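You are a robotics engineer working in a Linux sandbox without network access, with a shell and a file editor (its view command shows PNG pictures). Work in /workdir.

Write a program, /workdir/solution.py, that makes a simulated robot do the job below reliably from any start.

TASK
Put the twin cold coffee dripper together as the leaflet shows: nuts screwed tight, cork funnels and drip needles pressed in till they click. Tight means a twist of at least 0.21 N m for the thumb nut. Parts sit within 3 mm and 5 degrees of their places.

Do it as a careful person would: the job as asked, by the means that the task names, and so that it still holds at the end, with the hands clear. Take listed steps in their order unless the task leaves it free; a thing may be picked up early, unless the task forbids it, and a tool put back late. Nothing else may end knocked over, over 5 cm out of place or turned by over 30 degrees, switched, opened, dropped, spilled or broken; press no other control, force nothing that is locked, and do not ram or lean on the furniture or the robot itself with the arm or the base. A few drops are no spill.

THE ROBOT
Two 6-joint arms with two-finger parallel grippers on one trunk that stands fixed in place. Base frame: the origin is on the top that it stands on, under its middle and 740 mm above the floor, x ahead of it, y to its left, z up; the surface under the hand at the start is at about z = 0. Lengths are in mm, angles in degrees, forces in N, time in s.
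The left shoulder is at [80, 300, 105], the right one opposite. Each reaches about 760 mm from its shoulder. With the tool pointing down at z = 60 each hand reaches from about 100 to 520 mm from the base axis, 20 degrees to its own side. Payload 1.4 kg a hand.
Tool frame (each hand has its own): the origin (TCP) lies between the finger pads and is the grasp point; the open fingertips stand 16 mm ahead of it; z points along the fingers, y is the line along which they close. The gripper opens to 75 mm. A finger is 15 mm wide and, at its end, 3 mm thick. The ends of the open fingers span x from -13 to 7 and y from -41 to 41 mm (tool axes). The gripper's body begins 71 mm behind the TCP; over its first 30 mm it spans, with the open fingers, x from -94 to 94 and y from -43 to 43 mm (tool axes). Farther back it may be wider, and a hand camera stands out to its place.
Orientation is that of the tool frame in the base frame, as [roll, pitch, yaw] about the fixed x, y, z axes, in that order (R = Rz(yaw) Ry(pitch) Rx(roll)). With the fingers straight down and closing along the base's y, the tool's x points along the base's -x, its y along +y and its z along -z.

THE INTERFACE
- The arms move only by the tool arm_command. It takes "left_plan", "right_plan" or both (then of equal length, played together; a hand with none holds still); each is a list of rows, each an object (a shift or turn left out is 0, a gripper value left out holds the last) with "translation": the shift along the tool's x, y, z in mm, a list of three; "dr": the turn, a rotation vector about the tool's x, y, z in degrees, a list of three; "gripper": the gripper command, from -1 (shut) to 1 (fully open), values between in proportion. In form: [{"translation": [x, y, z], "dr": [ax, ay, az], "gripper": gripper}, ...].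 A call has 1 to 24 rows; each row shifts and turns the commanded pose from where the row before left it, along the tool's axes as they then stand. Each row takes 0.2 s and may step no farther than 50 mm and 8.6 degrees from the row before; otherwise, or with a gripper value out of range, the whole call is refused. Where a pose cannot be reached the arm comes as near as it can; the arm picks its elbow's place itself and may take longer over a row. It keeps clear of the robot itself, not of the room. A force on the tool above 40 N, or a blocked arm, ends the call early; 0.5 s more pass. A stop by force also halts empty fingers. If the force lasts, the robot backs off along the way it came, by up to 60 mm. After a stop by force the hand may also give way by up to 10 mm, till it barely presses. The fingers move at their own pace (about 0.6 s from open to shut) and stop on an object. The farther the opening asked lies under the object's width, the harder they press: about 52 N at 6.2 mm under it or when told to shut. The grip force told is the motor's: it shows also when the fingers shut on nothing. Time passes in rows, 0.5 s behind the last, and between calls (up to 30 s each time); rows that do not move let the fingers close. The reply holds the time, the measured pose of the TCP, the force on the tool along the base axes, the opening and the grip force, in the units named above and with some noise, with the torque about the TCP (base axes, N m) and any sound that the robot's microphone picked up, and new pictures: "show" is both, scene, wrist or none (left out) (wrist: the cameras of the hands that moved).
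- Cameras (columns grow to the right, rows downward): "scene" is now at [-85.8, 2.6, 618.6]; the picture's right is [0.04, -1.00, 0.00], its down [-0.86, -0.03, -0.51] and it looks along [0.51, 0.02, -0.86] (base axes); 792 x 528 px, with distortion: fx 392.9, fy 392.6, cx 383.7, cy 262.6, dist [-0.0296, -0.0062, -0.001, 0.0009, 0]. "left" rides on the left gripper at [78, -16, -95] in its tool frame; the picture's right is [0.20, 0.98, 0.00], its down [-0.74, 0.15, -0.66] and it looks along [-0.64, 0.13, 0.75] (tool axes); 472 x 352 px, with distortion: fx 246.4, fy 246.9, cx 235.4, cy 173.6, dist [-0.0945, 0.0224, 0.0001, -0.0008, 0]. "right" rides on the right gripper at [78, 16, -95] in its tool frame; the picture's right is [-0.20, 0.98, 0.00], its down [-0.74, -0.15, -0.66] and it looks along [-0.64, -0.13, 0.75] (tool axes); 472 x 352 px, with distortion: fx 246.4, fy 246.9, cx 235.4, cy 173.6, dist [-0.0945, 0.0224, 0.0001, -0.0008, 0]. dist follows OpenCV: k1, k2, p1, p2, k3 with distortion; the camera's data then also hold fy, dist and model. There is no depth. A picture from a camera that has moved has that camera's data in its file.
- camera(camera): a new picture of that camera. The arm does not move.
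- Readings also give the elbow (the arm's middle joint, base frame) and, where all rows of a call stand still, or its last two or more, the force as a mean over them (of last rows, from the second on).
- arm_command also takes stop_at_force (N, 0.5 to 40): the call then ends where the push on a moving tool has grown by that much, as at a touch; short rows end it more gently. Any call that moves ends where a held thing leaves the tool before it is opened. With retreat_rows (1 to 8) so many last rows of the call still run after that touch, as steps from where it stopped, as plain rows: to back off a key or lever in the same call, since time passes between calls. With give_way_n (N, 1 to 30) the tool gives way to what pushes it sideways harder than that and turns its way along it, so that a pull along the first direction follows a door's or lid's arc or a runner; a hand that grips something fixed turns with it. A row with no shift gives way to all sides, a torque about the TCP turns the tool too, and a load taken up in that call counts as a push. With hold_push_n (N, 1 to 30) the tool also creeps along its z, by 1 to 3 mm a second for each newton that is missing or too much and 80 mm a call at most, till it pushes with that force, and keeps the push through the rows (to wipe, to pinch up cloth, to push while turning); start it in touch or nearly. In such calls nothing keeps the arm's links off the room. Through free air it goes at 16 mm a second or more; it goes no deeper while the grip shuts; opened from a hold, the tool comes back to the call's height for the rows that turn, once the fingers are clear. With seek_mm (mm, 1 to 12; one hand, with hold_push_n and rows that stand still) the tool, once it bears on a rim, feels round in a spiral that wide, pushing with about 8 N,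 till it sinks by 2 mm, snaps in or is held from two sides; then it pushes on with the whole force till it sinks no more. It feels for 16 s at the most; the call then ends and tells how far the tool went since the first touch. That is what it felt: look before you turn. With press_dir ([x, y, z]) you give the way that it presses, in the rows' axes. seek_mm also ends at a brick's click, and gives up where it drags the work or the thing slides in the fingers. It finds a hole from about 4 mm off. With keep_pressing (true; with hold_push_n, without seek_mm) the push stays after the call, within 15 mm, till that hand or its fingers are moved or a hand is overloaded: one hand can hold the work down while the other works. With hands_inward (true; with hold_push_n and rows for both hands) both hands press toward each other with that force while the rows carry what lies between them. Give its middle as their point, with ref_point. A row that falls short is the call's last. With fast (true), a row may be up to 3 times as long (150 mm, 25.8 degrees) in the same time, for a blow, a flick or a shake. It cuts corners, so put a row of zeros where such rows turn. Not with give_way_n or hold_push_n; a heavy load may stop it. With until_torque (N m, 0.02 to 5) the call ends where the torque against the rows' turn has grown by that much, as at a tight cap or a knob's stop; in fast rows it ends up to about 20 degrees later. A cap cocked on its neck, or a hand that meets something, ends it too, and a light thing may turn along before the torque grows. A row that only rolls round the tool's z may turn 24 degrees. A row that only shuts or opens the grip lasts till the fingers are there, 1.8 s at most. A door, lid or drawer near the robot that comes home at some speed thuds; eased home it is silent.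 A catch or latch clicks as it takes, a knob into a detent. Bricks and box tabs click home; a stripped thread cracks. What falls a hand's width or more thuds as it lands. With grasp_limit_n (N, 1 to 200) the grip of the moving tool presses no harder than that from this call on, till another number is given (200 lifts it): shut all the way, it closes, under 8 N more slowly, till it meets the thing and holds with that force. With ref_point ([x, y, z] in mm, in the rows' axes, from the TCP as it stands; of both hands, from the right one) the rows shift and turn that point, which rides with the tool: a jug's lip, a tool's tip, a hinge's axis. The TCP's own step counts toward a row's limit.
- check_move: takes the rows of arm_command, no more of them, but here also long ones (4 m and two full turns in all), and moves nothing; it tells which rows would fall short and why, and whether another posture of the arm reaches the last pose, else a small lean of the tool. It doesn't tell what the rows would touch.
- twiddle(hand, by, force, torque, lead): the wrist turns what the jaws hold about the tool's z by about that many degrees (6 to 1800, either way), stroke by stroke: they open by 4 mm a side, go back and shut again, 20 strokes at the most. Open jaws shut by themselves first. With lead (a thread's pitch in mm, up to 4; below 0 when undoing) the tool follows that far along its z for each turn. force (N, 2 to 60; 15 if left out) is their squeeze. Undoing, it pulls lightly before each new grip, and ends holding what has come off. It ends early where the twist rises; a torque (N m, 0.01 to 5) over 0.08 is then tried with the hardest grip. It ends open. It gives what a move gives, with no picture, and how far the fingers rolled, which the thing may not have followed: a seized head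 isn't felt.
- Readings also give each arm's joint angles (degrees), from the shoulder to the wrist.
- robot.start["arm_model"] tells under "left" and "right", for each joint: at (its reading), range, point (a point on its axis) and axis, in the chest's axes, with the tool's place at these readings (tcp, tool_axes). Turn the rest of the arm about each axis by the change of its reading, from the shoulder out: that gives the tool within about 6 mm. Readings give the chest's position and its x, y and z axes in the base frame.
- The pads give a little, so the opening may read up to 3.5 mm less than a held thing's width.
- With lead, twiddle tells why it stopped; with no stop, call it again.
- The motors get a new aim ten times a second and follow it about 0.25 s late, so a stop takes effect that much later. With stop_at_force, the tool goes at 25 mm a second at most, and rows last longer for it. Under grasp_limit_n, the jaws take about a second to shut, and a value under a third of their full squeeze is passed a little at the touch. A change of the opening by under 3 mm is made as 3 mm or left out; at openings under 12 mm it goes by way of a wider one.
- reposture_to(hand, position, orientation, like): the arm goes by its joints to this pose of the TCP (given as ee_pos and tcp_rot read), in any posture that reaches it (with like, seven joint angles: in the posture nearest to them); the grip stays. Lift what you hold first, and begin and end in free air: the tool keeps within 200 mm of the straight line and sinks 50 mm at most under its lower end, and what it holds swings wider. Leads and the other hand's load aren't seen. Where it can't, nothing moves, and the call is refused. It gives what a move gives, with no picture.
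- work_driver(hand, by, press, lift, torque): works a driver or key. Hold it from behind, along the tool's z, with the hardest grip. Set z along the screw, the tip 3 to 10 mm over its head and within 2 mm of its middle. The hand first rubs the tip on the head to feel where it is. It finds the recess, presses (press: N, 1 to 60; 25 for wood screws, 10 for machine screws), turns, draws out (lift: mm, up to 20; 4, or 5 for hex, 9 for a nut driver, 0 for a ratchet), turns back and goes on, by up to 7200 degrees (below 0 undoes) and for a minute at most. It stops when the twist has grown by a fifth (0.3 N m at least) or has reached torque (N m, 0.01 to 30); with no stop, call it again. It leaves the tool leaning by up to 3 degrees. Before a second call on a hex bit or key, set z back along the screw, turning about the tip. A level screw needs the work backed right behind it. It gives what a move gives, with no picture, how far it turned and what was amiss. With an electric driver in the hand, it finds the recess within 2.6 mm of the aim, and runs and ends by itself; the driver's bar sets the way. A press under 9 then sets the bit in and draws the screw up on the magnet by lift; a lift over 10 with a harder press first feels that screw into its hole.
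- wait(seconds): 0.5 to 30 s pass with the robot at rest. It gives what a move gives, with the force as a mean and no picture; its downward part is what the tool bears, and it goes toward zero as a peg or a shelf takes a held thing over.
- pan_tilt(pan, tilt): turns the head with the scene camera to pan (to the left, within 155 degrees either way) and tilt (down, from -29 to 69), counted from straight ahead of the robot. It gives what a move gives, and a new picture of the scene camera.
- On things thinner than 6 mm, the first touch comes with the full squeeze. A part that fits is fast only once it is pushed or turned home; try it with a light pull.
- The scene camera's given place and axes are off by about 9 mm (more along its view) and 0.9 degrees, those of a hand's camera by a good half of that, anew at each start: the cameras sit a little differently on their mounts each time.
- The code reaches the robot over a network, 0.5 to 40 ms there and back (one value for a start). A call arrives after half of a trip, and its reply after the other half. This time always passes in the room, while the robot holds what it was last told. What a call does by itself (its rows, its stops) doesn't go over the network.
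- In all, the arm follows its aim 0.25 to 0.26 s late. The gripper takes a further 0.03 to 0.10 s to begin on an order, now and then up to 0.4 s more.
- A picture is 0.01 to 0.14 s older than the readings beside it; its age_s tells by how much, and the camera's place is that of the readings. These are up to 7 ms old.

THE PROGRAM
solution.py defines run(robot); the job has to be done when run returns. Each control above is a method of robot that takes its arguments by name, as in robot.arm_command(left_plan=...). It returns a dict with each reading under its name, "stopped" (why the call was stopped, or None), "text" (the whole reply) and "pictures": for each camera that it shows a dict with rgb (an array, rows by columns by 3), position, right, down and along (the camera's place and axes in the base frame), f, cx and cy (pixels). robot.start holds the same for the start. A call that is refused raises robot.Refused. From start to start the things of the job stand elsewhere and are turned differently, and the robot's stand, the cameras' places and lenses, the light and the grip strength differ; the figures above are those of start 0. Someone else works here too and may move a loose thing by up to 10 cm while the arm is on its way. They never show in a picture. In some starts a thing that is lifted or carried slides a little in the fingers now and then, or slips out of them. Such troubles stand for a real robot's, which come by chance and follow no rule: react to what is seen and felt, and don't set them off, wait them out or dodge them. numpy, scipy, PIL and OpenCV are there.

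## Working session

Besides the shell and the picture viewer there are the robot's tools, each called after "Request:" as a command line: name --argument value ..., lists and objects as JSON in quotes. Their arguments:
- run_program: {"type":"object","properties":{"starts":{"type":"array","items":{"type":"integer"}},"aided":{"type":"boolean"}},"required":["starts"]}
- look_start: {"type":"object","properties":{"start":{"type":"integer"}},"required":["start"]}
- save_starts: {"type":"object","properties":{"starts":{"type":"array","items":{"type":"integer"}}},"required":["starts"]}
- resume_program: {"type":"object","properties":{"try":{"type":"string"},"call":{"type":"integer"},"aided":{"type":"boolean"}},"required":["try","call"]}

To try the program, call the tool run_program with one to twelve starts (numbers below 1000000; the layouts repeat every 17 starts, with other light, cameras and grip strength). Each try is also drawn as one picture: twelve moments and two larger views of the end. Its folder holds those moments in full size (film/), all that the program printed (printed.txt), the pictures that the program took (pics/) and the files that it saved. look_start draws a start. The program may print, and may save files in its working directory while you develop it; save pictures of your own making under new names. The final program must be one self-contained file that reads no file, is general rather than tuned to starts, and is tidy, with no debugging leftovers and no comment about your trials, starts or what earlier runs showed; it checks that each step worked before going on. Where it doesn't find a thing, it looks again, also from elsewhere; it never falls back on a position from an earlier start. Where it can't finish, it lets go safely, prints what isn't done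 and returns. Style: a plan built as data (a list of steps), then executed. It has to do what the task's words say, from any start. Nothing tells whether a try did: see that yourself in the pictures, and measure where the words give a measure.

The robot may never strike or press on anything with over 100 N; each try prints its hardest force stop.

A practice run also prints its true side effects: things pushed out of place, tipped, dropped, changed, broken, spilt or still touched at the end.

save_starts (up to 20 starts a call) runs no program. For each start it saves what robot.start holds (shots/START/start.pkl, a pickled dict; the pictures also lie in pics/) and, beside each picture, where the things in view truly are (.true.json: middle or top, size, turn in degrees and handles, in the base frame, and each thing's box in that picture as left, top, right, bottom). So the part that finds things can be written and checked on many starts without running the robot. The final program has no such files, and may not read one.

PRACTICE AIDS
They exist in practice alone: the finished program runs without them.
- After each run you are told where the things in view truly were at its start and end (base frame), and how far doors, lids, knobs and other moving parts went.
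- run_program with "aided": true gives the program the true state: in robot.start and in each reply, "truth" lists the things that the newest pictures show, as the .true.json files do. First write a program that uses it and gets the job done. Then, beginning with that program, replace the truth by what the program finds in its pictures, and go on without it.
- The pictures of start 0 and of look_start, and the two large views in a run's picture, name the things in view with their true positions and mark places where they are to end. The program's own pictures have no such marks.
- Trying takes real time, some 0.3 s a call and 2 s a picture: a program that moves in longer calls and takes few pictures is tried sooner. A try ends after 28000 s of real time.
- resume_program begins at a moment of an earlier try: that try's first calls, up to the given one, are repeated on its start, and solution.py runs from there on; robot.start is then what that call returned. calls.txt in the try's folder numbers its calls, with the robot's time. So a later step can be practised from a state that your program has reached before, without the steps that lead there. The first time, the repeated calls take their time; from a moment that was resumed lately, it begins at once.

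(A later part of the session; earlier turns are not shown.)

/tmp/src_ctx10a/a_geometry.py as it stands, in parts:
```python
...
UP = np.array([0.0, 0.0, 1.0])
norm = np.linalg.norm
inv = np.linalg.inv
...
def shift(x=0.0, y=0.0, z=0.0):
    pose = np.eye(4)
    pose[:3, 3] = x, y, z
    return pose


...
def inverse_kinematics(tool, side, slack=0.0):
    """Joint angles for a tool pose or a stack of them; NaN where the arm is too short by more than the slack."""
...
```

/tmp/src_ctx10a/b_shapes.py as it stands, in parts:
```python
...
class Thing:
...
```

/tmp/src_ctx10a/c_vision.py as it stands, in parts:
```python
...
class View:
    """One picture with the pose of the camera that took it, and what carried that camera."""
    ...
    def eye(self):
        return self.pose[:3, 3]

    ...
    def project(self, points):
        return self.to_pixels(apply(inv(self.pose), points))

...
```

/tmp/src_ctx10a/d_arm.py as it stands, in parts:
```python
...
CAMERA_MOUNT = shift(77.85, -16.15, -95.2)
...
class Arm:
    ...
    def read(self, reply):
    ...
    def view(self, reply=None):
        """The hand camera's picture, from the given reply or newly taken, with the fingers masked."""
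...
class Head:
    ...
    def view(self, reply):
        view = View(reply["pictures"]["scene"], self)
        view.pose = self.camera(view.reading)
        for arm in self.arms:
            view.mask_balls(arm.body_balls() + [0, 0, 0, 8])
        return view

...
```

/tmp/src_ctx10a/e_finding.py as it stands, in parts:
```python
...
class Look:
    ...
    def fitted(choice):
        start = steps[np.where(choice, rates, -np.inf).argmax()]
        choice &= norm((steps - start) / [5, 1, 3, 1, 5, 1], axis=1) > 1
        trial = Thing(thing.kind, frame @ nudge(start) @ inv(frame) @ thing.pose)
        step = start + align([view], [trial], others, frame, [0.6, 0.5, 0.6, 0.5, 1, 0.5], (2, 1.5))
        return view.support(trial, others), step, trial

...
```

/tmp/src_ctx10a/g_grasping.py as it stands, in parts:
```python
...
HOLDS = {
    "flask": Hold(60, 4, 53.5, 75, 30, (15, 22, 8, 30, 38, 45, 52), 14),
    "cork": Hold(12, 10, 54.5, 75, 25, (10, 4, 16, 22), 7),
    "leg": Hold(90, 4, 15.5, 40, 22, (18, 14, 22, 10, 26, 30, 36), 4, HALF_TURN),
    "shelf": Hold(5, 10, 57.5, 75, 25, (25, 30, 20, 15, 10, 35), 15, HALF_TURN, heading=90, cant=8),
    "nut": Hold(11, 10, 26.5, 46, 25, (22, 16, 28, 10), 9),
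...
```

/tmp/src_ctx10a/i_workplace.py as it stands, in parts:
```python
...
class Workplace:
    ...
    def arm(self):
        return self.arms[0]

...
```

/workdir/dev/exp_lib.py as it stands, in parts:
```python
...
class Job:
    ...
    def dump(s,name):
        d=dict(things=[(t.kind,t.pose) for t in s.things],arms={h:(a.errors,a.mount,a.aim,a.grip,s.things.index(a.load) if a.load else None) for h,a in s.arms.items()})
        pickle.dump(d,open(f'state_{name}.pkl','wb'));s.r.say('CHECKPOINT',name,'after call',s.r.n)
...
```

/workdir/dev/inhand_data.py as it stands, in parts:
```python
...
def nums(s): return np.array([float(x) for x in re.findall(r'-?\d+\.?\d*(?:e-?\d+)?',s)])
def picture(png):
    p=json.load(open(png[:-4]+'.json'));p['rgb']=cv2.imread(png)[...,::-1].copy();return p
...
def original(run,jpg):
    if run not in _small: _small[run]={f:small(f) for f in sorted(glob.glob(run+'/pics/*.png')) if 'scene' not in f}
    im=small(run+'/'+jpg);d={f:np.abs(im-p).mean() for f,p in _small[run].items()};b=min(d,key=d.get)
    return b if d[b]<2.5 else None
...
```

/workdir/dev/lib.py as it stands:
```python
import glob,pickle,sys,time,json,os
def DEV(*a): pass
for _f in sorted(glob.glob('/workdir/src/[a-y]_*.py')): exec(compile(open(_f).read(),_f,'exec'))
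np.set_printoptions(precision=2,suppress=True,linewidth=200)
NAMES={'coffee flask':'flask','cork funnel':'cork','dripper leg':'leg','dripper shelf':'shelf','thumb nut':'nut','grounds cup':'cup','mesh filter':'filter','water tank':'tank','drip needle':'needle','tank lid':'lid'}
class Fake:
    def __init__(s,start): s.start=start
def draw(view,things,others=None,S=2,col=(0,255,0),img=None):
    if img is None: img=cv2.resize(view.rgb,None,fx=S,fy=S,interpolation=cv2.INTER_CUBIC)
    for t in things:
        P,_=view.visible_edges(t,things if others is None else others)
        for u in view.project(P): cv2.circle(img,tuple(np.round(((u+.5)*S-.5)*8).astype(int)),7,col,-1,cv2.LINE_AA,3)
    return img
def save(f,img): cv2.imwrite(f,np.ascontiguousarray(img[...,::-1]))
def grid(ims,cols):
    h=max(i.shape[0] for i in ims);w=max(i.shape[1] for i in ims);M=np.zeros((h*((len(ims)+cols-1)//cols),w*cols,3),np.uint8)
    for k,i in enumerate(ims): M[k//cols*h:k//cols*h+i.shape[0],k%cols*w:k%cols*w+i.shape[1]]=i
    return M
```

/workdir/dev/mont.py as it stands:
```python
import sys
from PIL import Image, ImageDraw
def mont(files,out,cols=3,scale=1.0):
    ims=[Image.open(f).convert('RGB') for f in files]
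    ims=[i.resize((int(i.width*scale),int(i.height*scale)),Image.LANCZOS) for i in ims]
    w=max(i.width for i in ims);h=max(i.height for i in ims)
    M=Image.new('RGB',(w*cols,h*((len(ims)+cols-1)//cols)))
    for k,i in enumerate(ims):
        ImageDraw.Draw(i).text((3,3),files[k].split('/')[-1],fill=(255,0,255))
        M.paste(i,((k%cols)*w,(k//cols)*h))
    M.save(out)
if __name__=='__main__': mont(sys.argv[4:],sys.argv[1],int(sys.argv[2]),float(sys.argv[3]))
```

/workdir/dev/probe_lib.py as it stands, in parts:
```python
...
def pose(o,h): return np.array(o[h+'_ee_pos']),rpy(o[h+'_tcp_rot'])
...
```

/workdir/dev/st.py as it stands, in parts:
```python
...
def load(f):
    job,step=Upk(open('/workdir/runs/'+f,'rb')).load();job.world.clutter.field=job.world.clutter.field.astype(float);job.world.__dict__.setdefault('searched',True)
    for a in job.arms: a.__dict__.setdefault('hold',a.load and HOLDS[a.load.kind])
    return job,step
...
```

```bash
cd /workdir; python3 dev/mont.py /tmp/m.jpg 2 0.9 runs/047_start26/v14[23]_* runs/047_start25/v13[56]_*; cat dev/inhand_data.py; ls runs/047_start26 | head -20; ls runs/047_start26/pics | head -5
```

```text
exec(open('/workdir/dev/lib.py').read())
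import re
class Upk(pickle.Unpickler):
    def persistent_load(s,p): return None if p[0]=='log' else globals()[p[1]] if p[0]=='cls' else SHAPES[p[1]] if p[0]=='shape' else None
def nums(s): return np.array([float(x) for x in re.findall(r'-?\d+\.?\d*(?:e-?\d+)?',s)])
def picture(png):
    p=json.load(open(png[:-4]+'.json'));p['rgb']=cv2.imread(png)[...,::-1].copy();return p
_small={}
def small(f): return cv2.resize(cv2.imread(f),(59,44),interpolation=cv2.INTER_AREA).astype(np.float32)
def original(run,jpg):
    if run not in _small: _small[run]={f:small(f) for f in sorted(glob.glob(run+'/pics/*.png')) if 'scene' not in f}
    im=small(run+'/'+jpg);d={f:np.abs(im-p).mean() for f,p in _small[run].items()};b=min(d,key=d.get)
    return b if d[b]<2.5 else None
if __name__=='__main__':
  out=[]
  for run in sorted(sum([glob.glob(f'/workdir/runs/{p}_*') for p in sys.argv[1:]],[])):
    L=open(run+'/log.txt').read().splitlines();st=sorted(glob.glob(run+'/state_*.pkl'))
    if not st: continue
    job,_=Upk(open(st[0],'rb')).load();mounts={a.name:a.mount for a in job.arms};carry=0
    for i,l in enumerate(L):
        if l.startswith('  #'):
            n=int(l.split()[0][1:]);m=re.search(r' w=([\d.]+)',l)
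            if m: w=float(m[1])
        elif l.startswith('take '):
            kind=l.split()[1];t=l.split(']')[1].split();hand=t[0];lean=float(t[2]);hold=HOLDS[kind]
        elif l.startswith('gripped'):
            slip=nums(l)[1:];g0=nudge(slip*[1,0,1,0,1,0],hold.pads)@inv(hold.grasp(lean));g=g0;k=0;carry+=1;pecked=0
        elif l.startswith('lower'): pecked+=1
        elif l.startswith('inhand'):
            v=nums(l);err=None
            if L[i+1].startswith('   truth'):
                t=nums(L[i+1]);err=t[-2],t[5],t[-1]
                if norm(t[-4:-2])>45: err=None
            jpg=[x.split()[1] for x in L[i+1:i+5] if x.startswith('   pic')];has=jpg and original(run,jpg[0]);up=g0[:3,2]
            if has:
                p=json.load(open(has[:-4]+'.json'));up=mounts[hand][:3,:3]@np.array([p['right'][2],p['down'][2],p['along'][2]])
            d=dict(has=has,run=run,n=n,hand=hand,kind=kind,lean=lean,w=w,mount=mounts[hand],g0=g0,g=g,k=k,carry=carry,up=up,pecked=pecked,
                   dz=None if err is None else err[0]+(g0-g)[:3,3]@up,tilt=None if err is None else err[1],btilt=None if err is None else err[2])
            out.append(d);k+=1
            if any(x.startswith('SLID') for x in L[i+1:i+3]): g=shift(*hold.pads)@nudge(v[7:13])@shift(*-hold.pads)@g
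  pickle.dump(out,open('/workdir/dev/inhand.pkl','wb'));print(len(out))
calls.txt
film
film.png
log.txt
pics
printed.txt
solution.py
state_101.pkl
state_117.pkl
state_132.pkl
state_148.pkl
state_163.pkl
state_20.pkl
state_207.pkl
state_224.pkl
state_272.pkl
state_289.pkl
state_308.pkl
state_314.pkl
state_329.pkl
000_left.json
000_left.png
000_right.json
000_right.png
000_scene.json
```

View /tmp/m.jpg

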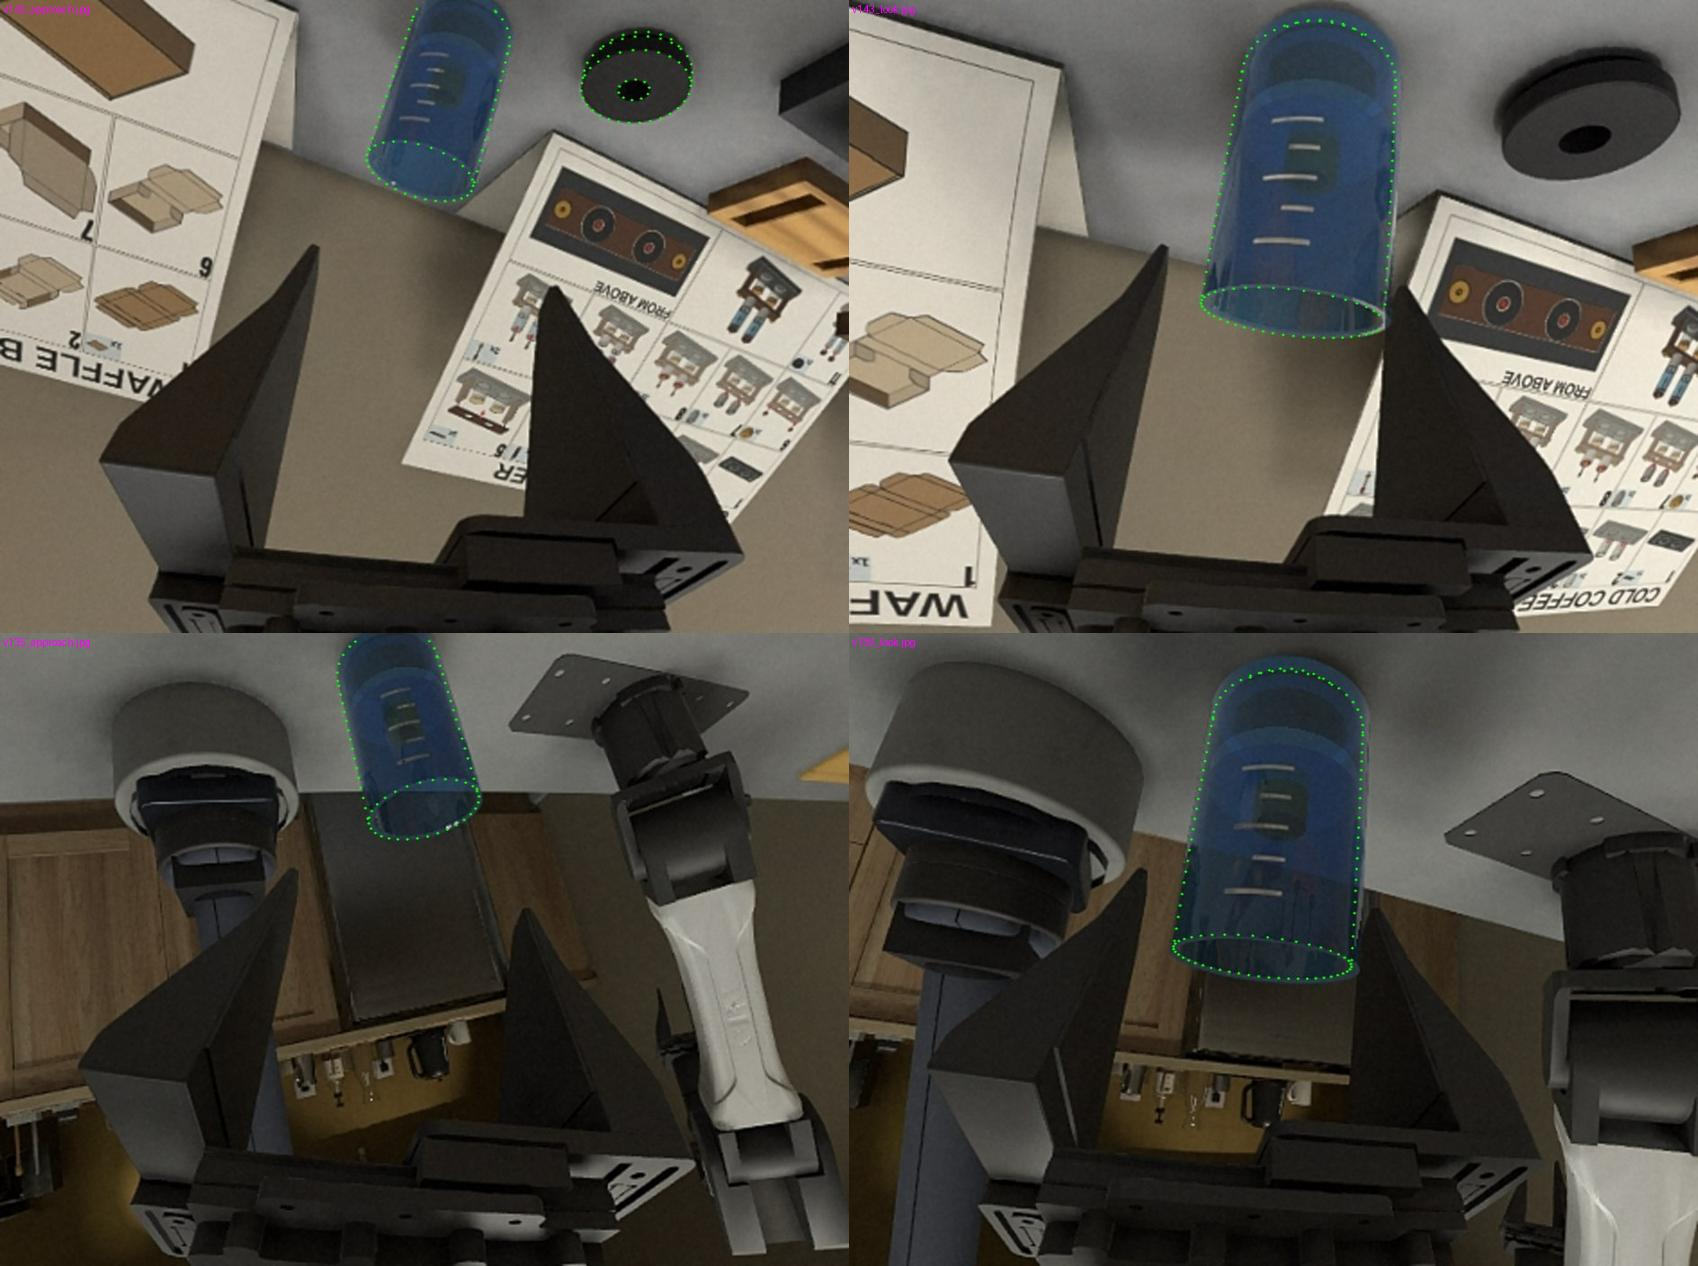

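```bash
cd /workdir; cat dev/lib.py dev/st.py dev/ed.py; cat runs/047_start26/pics/010_*.json | head -30; grep -n "def refit" -A14 /tmp/src_ctx8/e_finding.py; grep -n "def review" -A22 /tmp/src_ctx8/f_survey.py; grep -n "def take" -A40 /tmp/src_ctx8/j_job.py | head -60
```

```text
import glob,pickle,sys,time,json,os
def DEV(*a): pass
for _f in sorted(glob.glob('/workdir/src/[a-y]_*.py')): exec(compile(open(_f).read(),_f,'exec'))
np.set_printoptions(precision=2,suppress=True,linewidth=200)
NAMES={'coffee flask':'flask','cork funnel':'cork','dripper leg':'leg','dripper shelf':'shelf','thumb nut':'nut','grounds cup':'cup','mesh filter':'filter','water tank':'tank','drip needle':'needle','tank lid':'lid'}
class Fake:
    def __init__(s,start): s.start=start
def draw(view,things,others=None,S=2,col=(0,255,0),img=None):
    if img is None: img=cv2.resize(view.rgb,None,fx=S,fy=S,interpolation=cv2.INTER_CUBIC)
    for t in things:
        P,_=view.visible_edges(t,things if others is None else others)
        for u in view.project(P): cv2.circle(img,tuple(np.round(((u+.5)*S-.5)*8).astype(int)),7,col,-1,cv2.LINE_AA,3)
    return img
def save(f,img): cv2.imwrite(f,np.ascontiguousarray(img[...,::-1]))
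def grid(ims,cols):
    h=max(i.shape[0] for i in ims);w=max(i.shape[1] for i in ims);M=np.zeros((h*((len(ims)+cols-1)//cols),w*cols,3),np.uint8)
    for k,i in enumerate(ims): M[k//cols*h:k//cols*h+i.shape[0],k%cols*w:k%cols*w+i.shape[1]]=i
    return M
exec(open('/workdir/dev/inhand_data.py').read().split("if __name__")[0])
def load(f):
    job,step=Upk(open('/workdir/runs/'+f,'rb')).load();job.world.clutter.field=job.world.clutter.field.astype(float);job.world.__dict__.setdefault('searched',True)
    for a in job.arms: a.__dict__.setdefault('hold',a.load and HOLDS[a.load.kind])
    return job,step
def states(run): return sorted([f.split('runs/')[1] for f in glob.glob(f'/workdir/runs/{run}/state_*.pkl')],key=lambda f:int(f.split('_')[-1][:-4]))
RUNS=[f'039_start{k}' for k in (1,3,4,6,7)]+[f'043_start{k}' for k in (0,2,5,8,9,10,11,12,13,14,15,16)]
def sub(f,a,b,n=1):
    f=f if '/' in f else __import__('glob').glob(f'/workdir/src/{f}_*.py')[0]
    s=open(f).read();assert s.count(a)>=1,(f,a);assert n!=1 or s.count(a)==1,(f,a,s.count(a));open(f,'w').write(s.replace(a,b))
def between(f,a,b,new):
    f=f if '/' in f else __import__('glob').glob(f'/workdir/src/{f}_*.py')[0]
    s=open(f).read();assert s.count(a)==1,(f,a,s.count(a));i=s.index(a);j=s.index(b,i+1) if b else len(s);open(f,'w').write(s[:i]+new+s[j:])
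{"position": [-80.7, -20.9, 627.2], "right": [-0.2541, -0.9672, 0.0], "down": [-0.7707, 0.2025, -0.6041], "along": [0.5843, -0.1535, -0.7969], "f": 374.6, "cx": 383.7, "cy": 262.6, "fy": 374.3, "dist": [-0.0296, -0.0062, -0.001, 0.0009, 0], "model": "radial", "age_s": 0.038}66:def refit(view, tint, thing, others, spread=4.0):
67-    """Move a thing onto its edges, and tell from 0 to 1 how well the picture bears it out; None if too little of it shows."""
68-    others = [other for other in others if other is not thing and not other.shape.clear]
69-    probes = LOOKS[thing.kind].probes
70-    shown = view.unhidden(apply(thing.pose, probes), others)
71-    if shown.mean() < 0.4 or len(view.visible_edges(thing, others)[0]) < 12:
72-        return None
73-    level = thing.foot[2]
74-    align(view, [thing], others, shift(*thing.foot), [spread, spread, spread * thing.shape.extent / 60, 0, 0, 3 * (not thing.shape.round)],
75-          (4, 3, 2, 1.5), search=spread > 4)
76-    colour = sample(tint, view.project(apply(thing.pose, probes[shown]))).mean()
77-    credit = view.bears_out(thing, others) * max(colour, 0.12) ** 0.25  # in the hand's shadow the colour tells little
78-    sight = apply(thing.pose, probes.mean(0)) - view.eye
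79-    thing.pose = shift(*sight * (level - thing.foot[2]) / min(sight[2], -50)) @ thing.pose
80-    return credit
205:    def review(self, view, things):
206-        """Bring the places of things up to date with a view, and lose those that are gone; tells whether all were as known."""
207-        colours, as_known = view.colours(self.things), True
208-        for thing in things:
209-            trial = copy(thing)
210-            others = [other for other in self.things if other is not thing]
211-            if view.unhidden(apply(thing.pose, LOOKS[thing.kind].probes), others).mean() < 0.7:
212-                continue
213-            credit = refit(view.suited_to(thing.kind), likeness(colours, thing.kind), trial, others, spread=5)
214-            DEV("review", thing.kind, thing.foot, trial.foot - thing.foot, credit)
215-            if credit is not None and credit > 0.6 * sure(thing.kind):
216-                as_known &= norm(trial.foot - thing.foot) < 8
217-                thing.pose = trial.pose
218-            elif credit is not None and credit < 0.4 * sure(thing.kind) and thing.kind in LOOSE_KINDS:
219-                as_known = False
220-                self.lose(thing)
221-        return as_known
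222-
223-    def next_look(self, kinds, views, tried):
224-        """Where to look for missing things: at the best hint, or where the views show least of the table."""
225-        self.hints = [(credit, thing) for credit, thing in self.hints if vacant(thing.foot[None], self.things, 12)[0]]
226-        wanted = [hint for hint in self.hints if hint[1].kind in kinds]
227-        if wanted:
124:    def take(self, carry, look_around):
125-        """Take up a part; tells whether things were as expected, and it did."""
126-        self.use(carry.arm)
127-        arm, world, thing = self.arm, self.world, carry.source.close[0]
128-        hold = HOLDS[thing.kind]
129-        DEV("take", thing.kind, thing.foot, arm.name, carry.merit, 180 - tilt_of(carry.grasp), heading_of(thing.pose @ carry.grasp))
130-        views = [self.go_and_look(carry.source.way_up(arm, carry.grasp)[-1], hold.opening)]
131-        near = [other for other in world.things if other.kind in LOOSE_KINDS and other not in world.fitted.values()
132-                and other is not thing and look_around and norm(other.foot - thing.foot) < 200]
133-        as_known = world.review(views[0], [thing] + near)
134-        DEV("view", "approach", views[0], [thing] + near, world.things)
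135-        if as_known:
136-            views.append(self.descend(replace(carry.source, pose=thing.pose).way_up(arm, carry.grasp)))
137-            as_known = world.review(views[1], [thing])
138-            if not as_known:
139-                DEV("view", "look", views[1], [thing], world.things)
140-                views.append(self.leave())
141-        if not as_known:
142-            world.find_missing(views[-1])
143-            return False
144-        pose = pinpoint(views, thing, world.things)
145-        DEV("view", "look", views[1], [Thing(thing.kind, pose)], [other for other in world.things if other is not thing])
146-        DEV("truth", arm, Thing(thing.kind, pose))
147-        self.way_out = replace(carry.source, pose=pose).way_up(arm, carry.grasp)
148-        tool = pose @ carry.grasp
149-        arm.glide(arm.eased(np.array([raised(tool, height) for height in np.linspace(hold.lift, 1, 4)[1:]]), hold.cant, hold.pads))
150-        arm.settle(tool)
151-        self.close_on(thing.kind)
152-        slip = difference(inv(arm.tool()) @ pose, inv(carry.grasp), hold.pads)
153-        arm.load, arm.grip = thing, nudge(slip * [1, 0, 1, 0, 1, 0], hold.pads) @ inv(carry.grasp)
154-        DEV("gripped", arm.opening, slip)
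155-        if thing.kind == "shelf" and not world.of_kind("shelf rest"):
156-            world.things.append(Thing("shelf rest", thing.pose @ shift(z=-FIXTURES["shelf"][0])))
157-        self.check_load(self.leave())
158-        return True
159-
160-    def check_load(self, view):
161-        """Make sure that the part is still between the fingers, and see whether it has slid."""
162-        arm, thing = self.arm, self.arm.load
163-        hold, view = HOLDS[thing.kind], view.suited_to(thing.kind)
164-        if abs(arm.opening - hold.width) > 5:
```

```bash
cd /workdir; cat > dev/take_data.py <<'E'
exec(open('/workdir/dev/st.py').read())
Y0=[-30,70,70,270,-80,270,-230,170,70,270,20,-30,70,270,270,170,270]
def make_view(png,arm,opening):
    p=picture(png);v=View(p);tool=v.pose@inv(np.diag([1.0,arm.side,1,1])@CAMERA_MOUNT@np.diag([arm.side,1.,1,1]))
    arm.joints=inverse_kinematics(tool,arm.side,slack=np.inf);arm.opening=opening
    return arm.view({'pictures':{arm.name:p}})
if __name__=='__main__':
  out=[]
  for run in sorted(sum([glob.glob(f'/workdir/runs/{p}_*') for p in sys.argv[1:]],[])):
    L=open(run+'/log.txt').read().splitlines();cur=None;n=int(run.split('start')[1]);off=None
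    for i,l in enumerate(L):
        if l.startswith('   thing base'): off=nums(l)[:2]-[370,Y0[n%17]]
        if l.startswith('STEP'): state=run.split('/')[-1]+'/'+[x for x in l.split() if x.startswith('state')][0]
        if l.startswith('take '):
            t=l.split(']')[1].split();cur=dict(run=run,state=state,kind=l.split()[1],prior=nums(l.split(']')[0])[:3],hand=t[0],lean=float(t[2]),heading=float(t[3]),off=off,pics=[],inhand=[],logged=[])
        if cur is None: continue
        if l.startswith('   pic') and ('approach' in l or 'look' in l) and len(cur['pics'])<2: cur['pics'].append(original(run,l.split()[1]))
        if l.startswith('   truth') and 'look' in L[i-1] and len(cur['pics'])==2 and all(cur['pics']):
            t=nums(l);cur['true']=np.r_[t[:2],t[3]];cur['tilt']=t[5];cur['yaw']=t[6];cur['err']=t[7:10];out.append(cur);cur=None
  pickle.dump(out,open('/workdir/dev/takes.pkl','wb'));print(len(out))
E
export OMP_NUM_THREADS=1 OPENBLAS_NUM_THREADS=1; time python3 dev/take_data.py 039 043 047; python3 - <<'E'
import pickle,collections,numpy as np
D=pickle.load(open('/workdir/dev/takes.pkl','rb'));print(collections.Counter(d['kind'] for d in D))
E
```

```text
401
Counter({'flask': 65, 'cork': 64, 'leg': 49, 'nut': 40, 'tank': 40, 'filter': 35, 'cup': 30, 'needle': 30, 'lid': 29, 'shelf': 19})
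real	0m25.292s
user	0m21.433s
sys	0m2.168s
```

```bash
cd /workdir; cat > dev/take_lib.py <<'E'
exec(open('/workdir/dev/take_data.py').read().split("if __name__")[0])
D=pickle.load(open('/workdir/dev/takes.pkl','rb'))
def setup(d):
    job,step=load(d['state']);arm=[a for a in job.arms if a.name==d['hand']][0];arm.load=None
    views=[make_view(p,arm,HOLDS[d['kind']].opening-0.2) for p in d['pics']]
    w=job.world;c=[t for t in w.things if t.kind==d['kind']]
    true=np.r_[d['true'][:2]+d['off'],d['true'][2]]
    c=[t for t in c if t not in w.fitted.values()]
    th=min(c,key=lambda t:norm(t.foot-d['prior'])) if c else None
    if th is None: th=Thing(d['kind'],np.eye(4));w.things.append(th)
    th.pose=shift(*d['prior']-th.foot)@th.pose
    return job,arm,views,th,true
def crop(view,p,S=4,h=(60,75)):
    u=view.project(p).round().astype(int);im=cv2.copyMakeBorder(view.rgb,200,200,200,200,0)
    return cv2.resize(im[u[1]+200-h[1]:u[1]+200+h[1],u[0]+200-h[0]:u[0]+200+h[0]],None,fx=S,fy=S,interpolation=cv2.INTER_CUBIC)
E
cat > /tmp/a.py <<'E'
exec(open('/workdir/dev/take_lib.py').read())
ims=[]
for kind in ('tank','flask'):
  for d in [d for d in D if d['kind']==kind and d['tilt']==0][3::9][:4]:
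    job,arm,views,th,true=setup(d);im=crop(views[1],true+UP*th.shape.height*.55,3,(75,105));ims.append(np.uint8(np.clip(im*(150/np.percentile(im,90)),0,255)))
save('/tmp/m.jpg',grid(ims,4))
E
python3 /tmp/a.py
```

```text
(no output)
```

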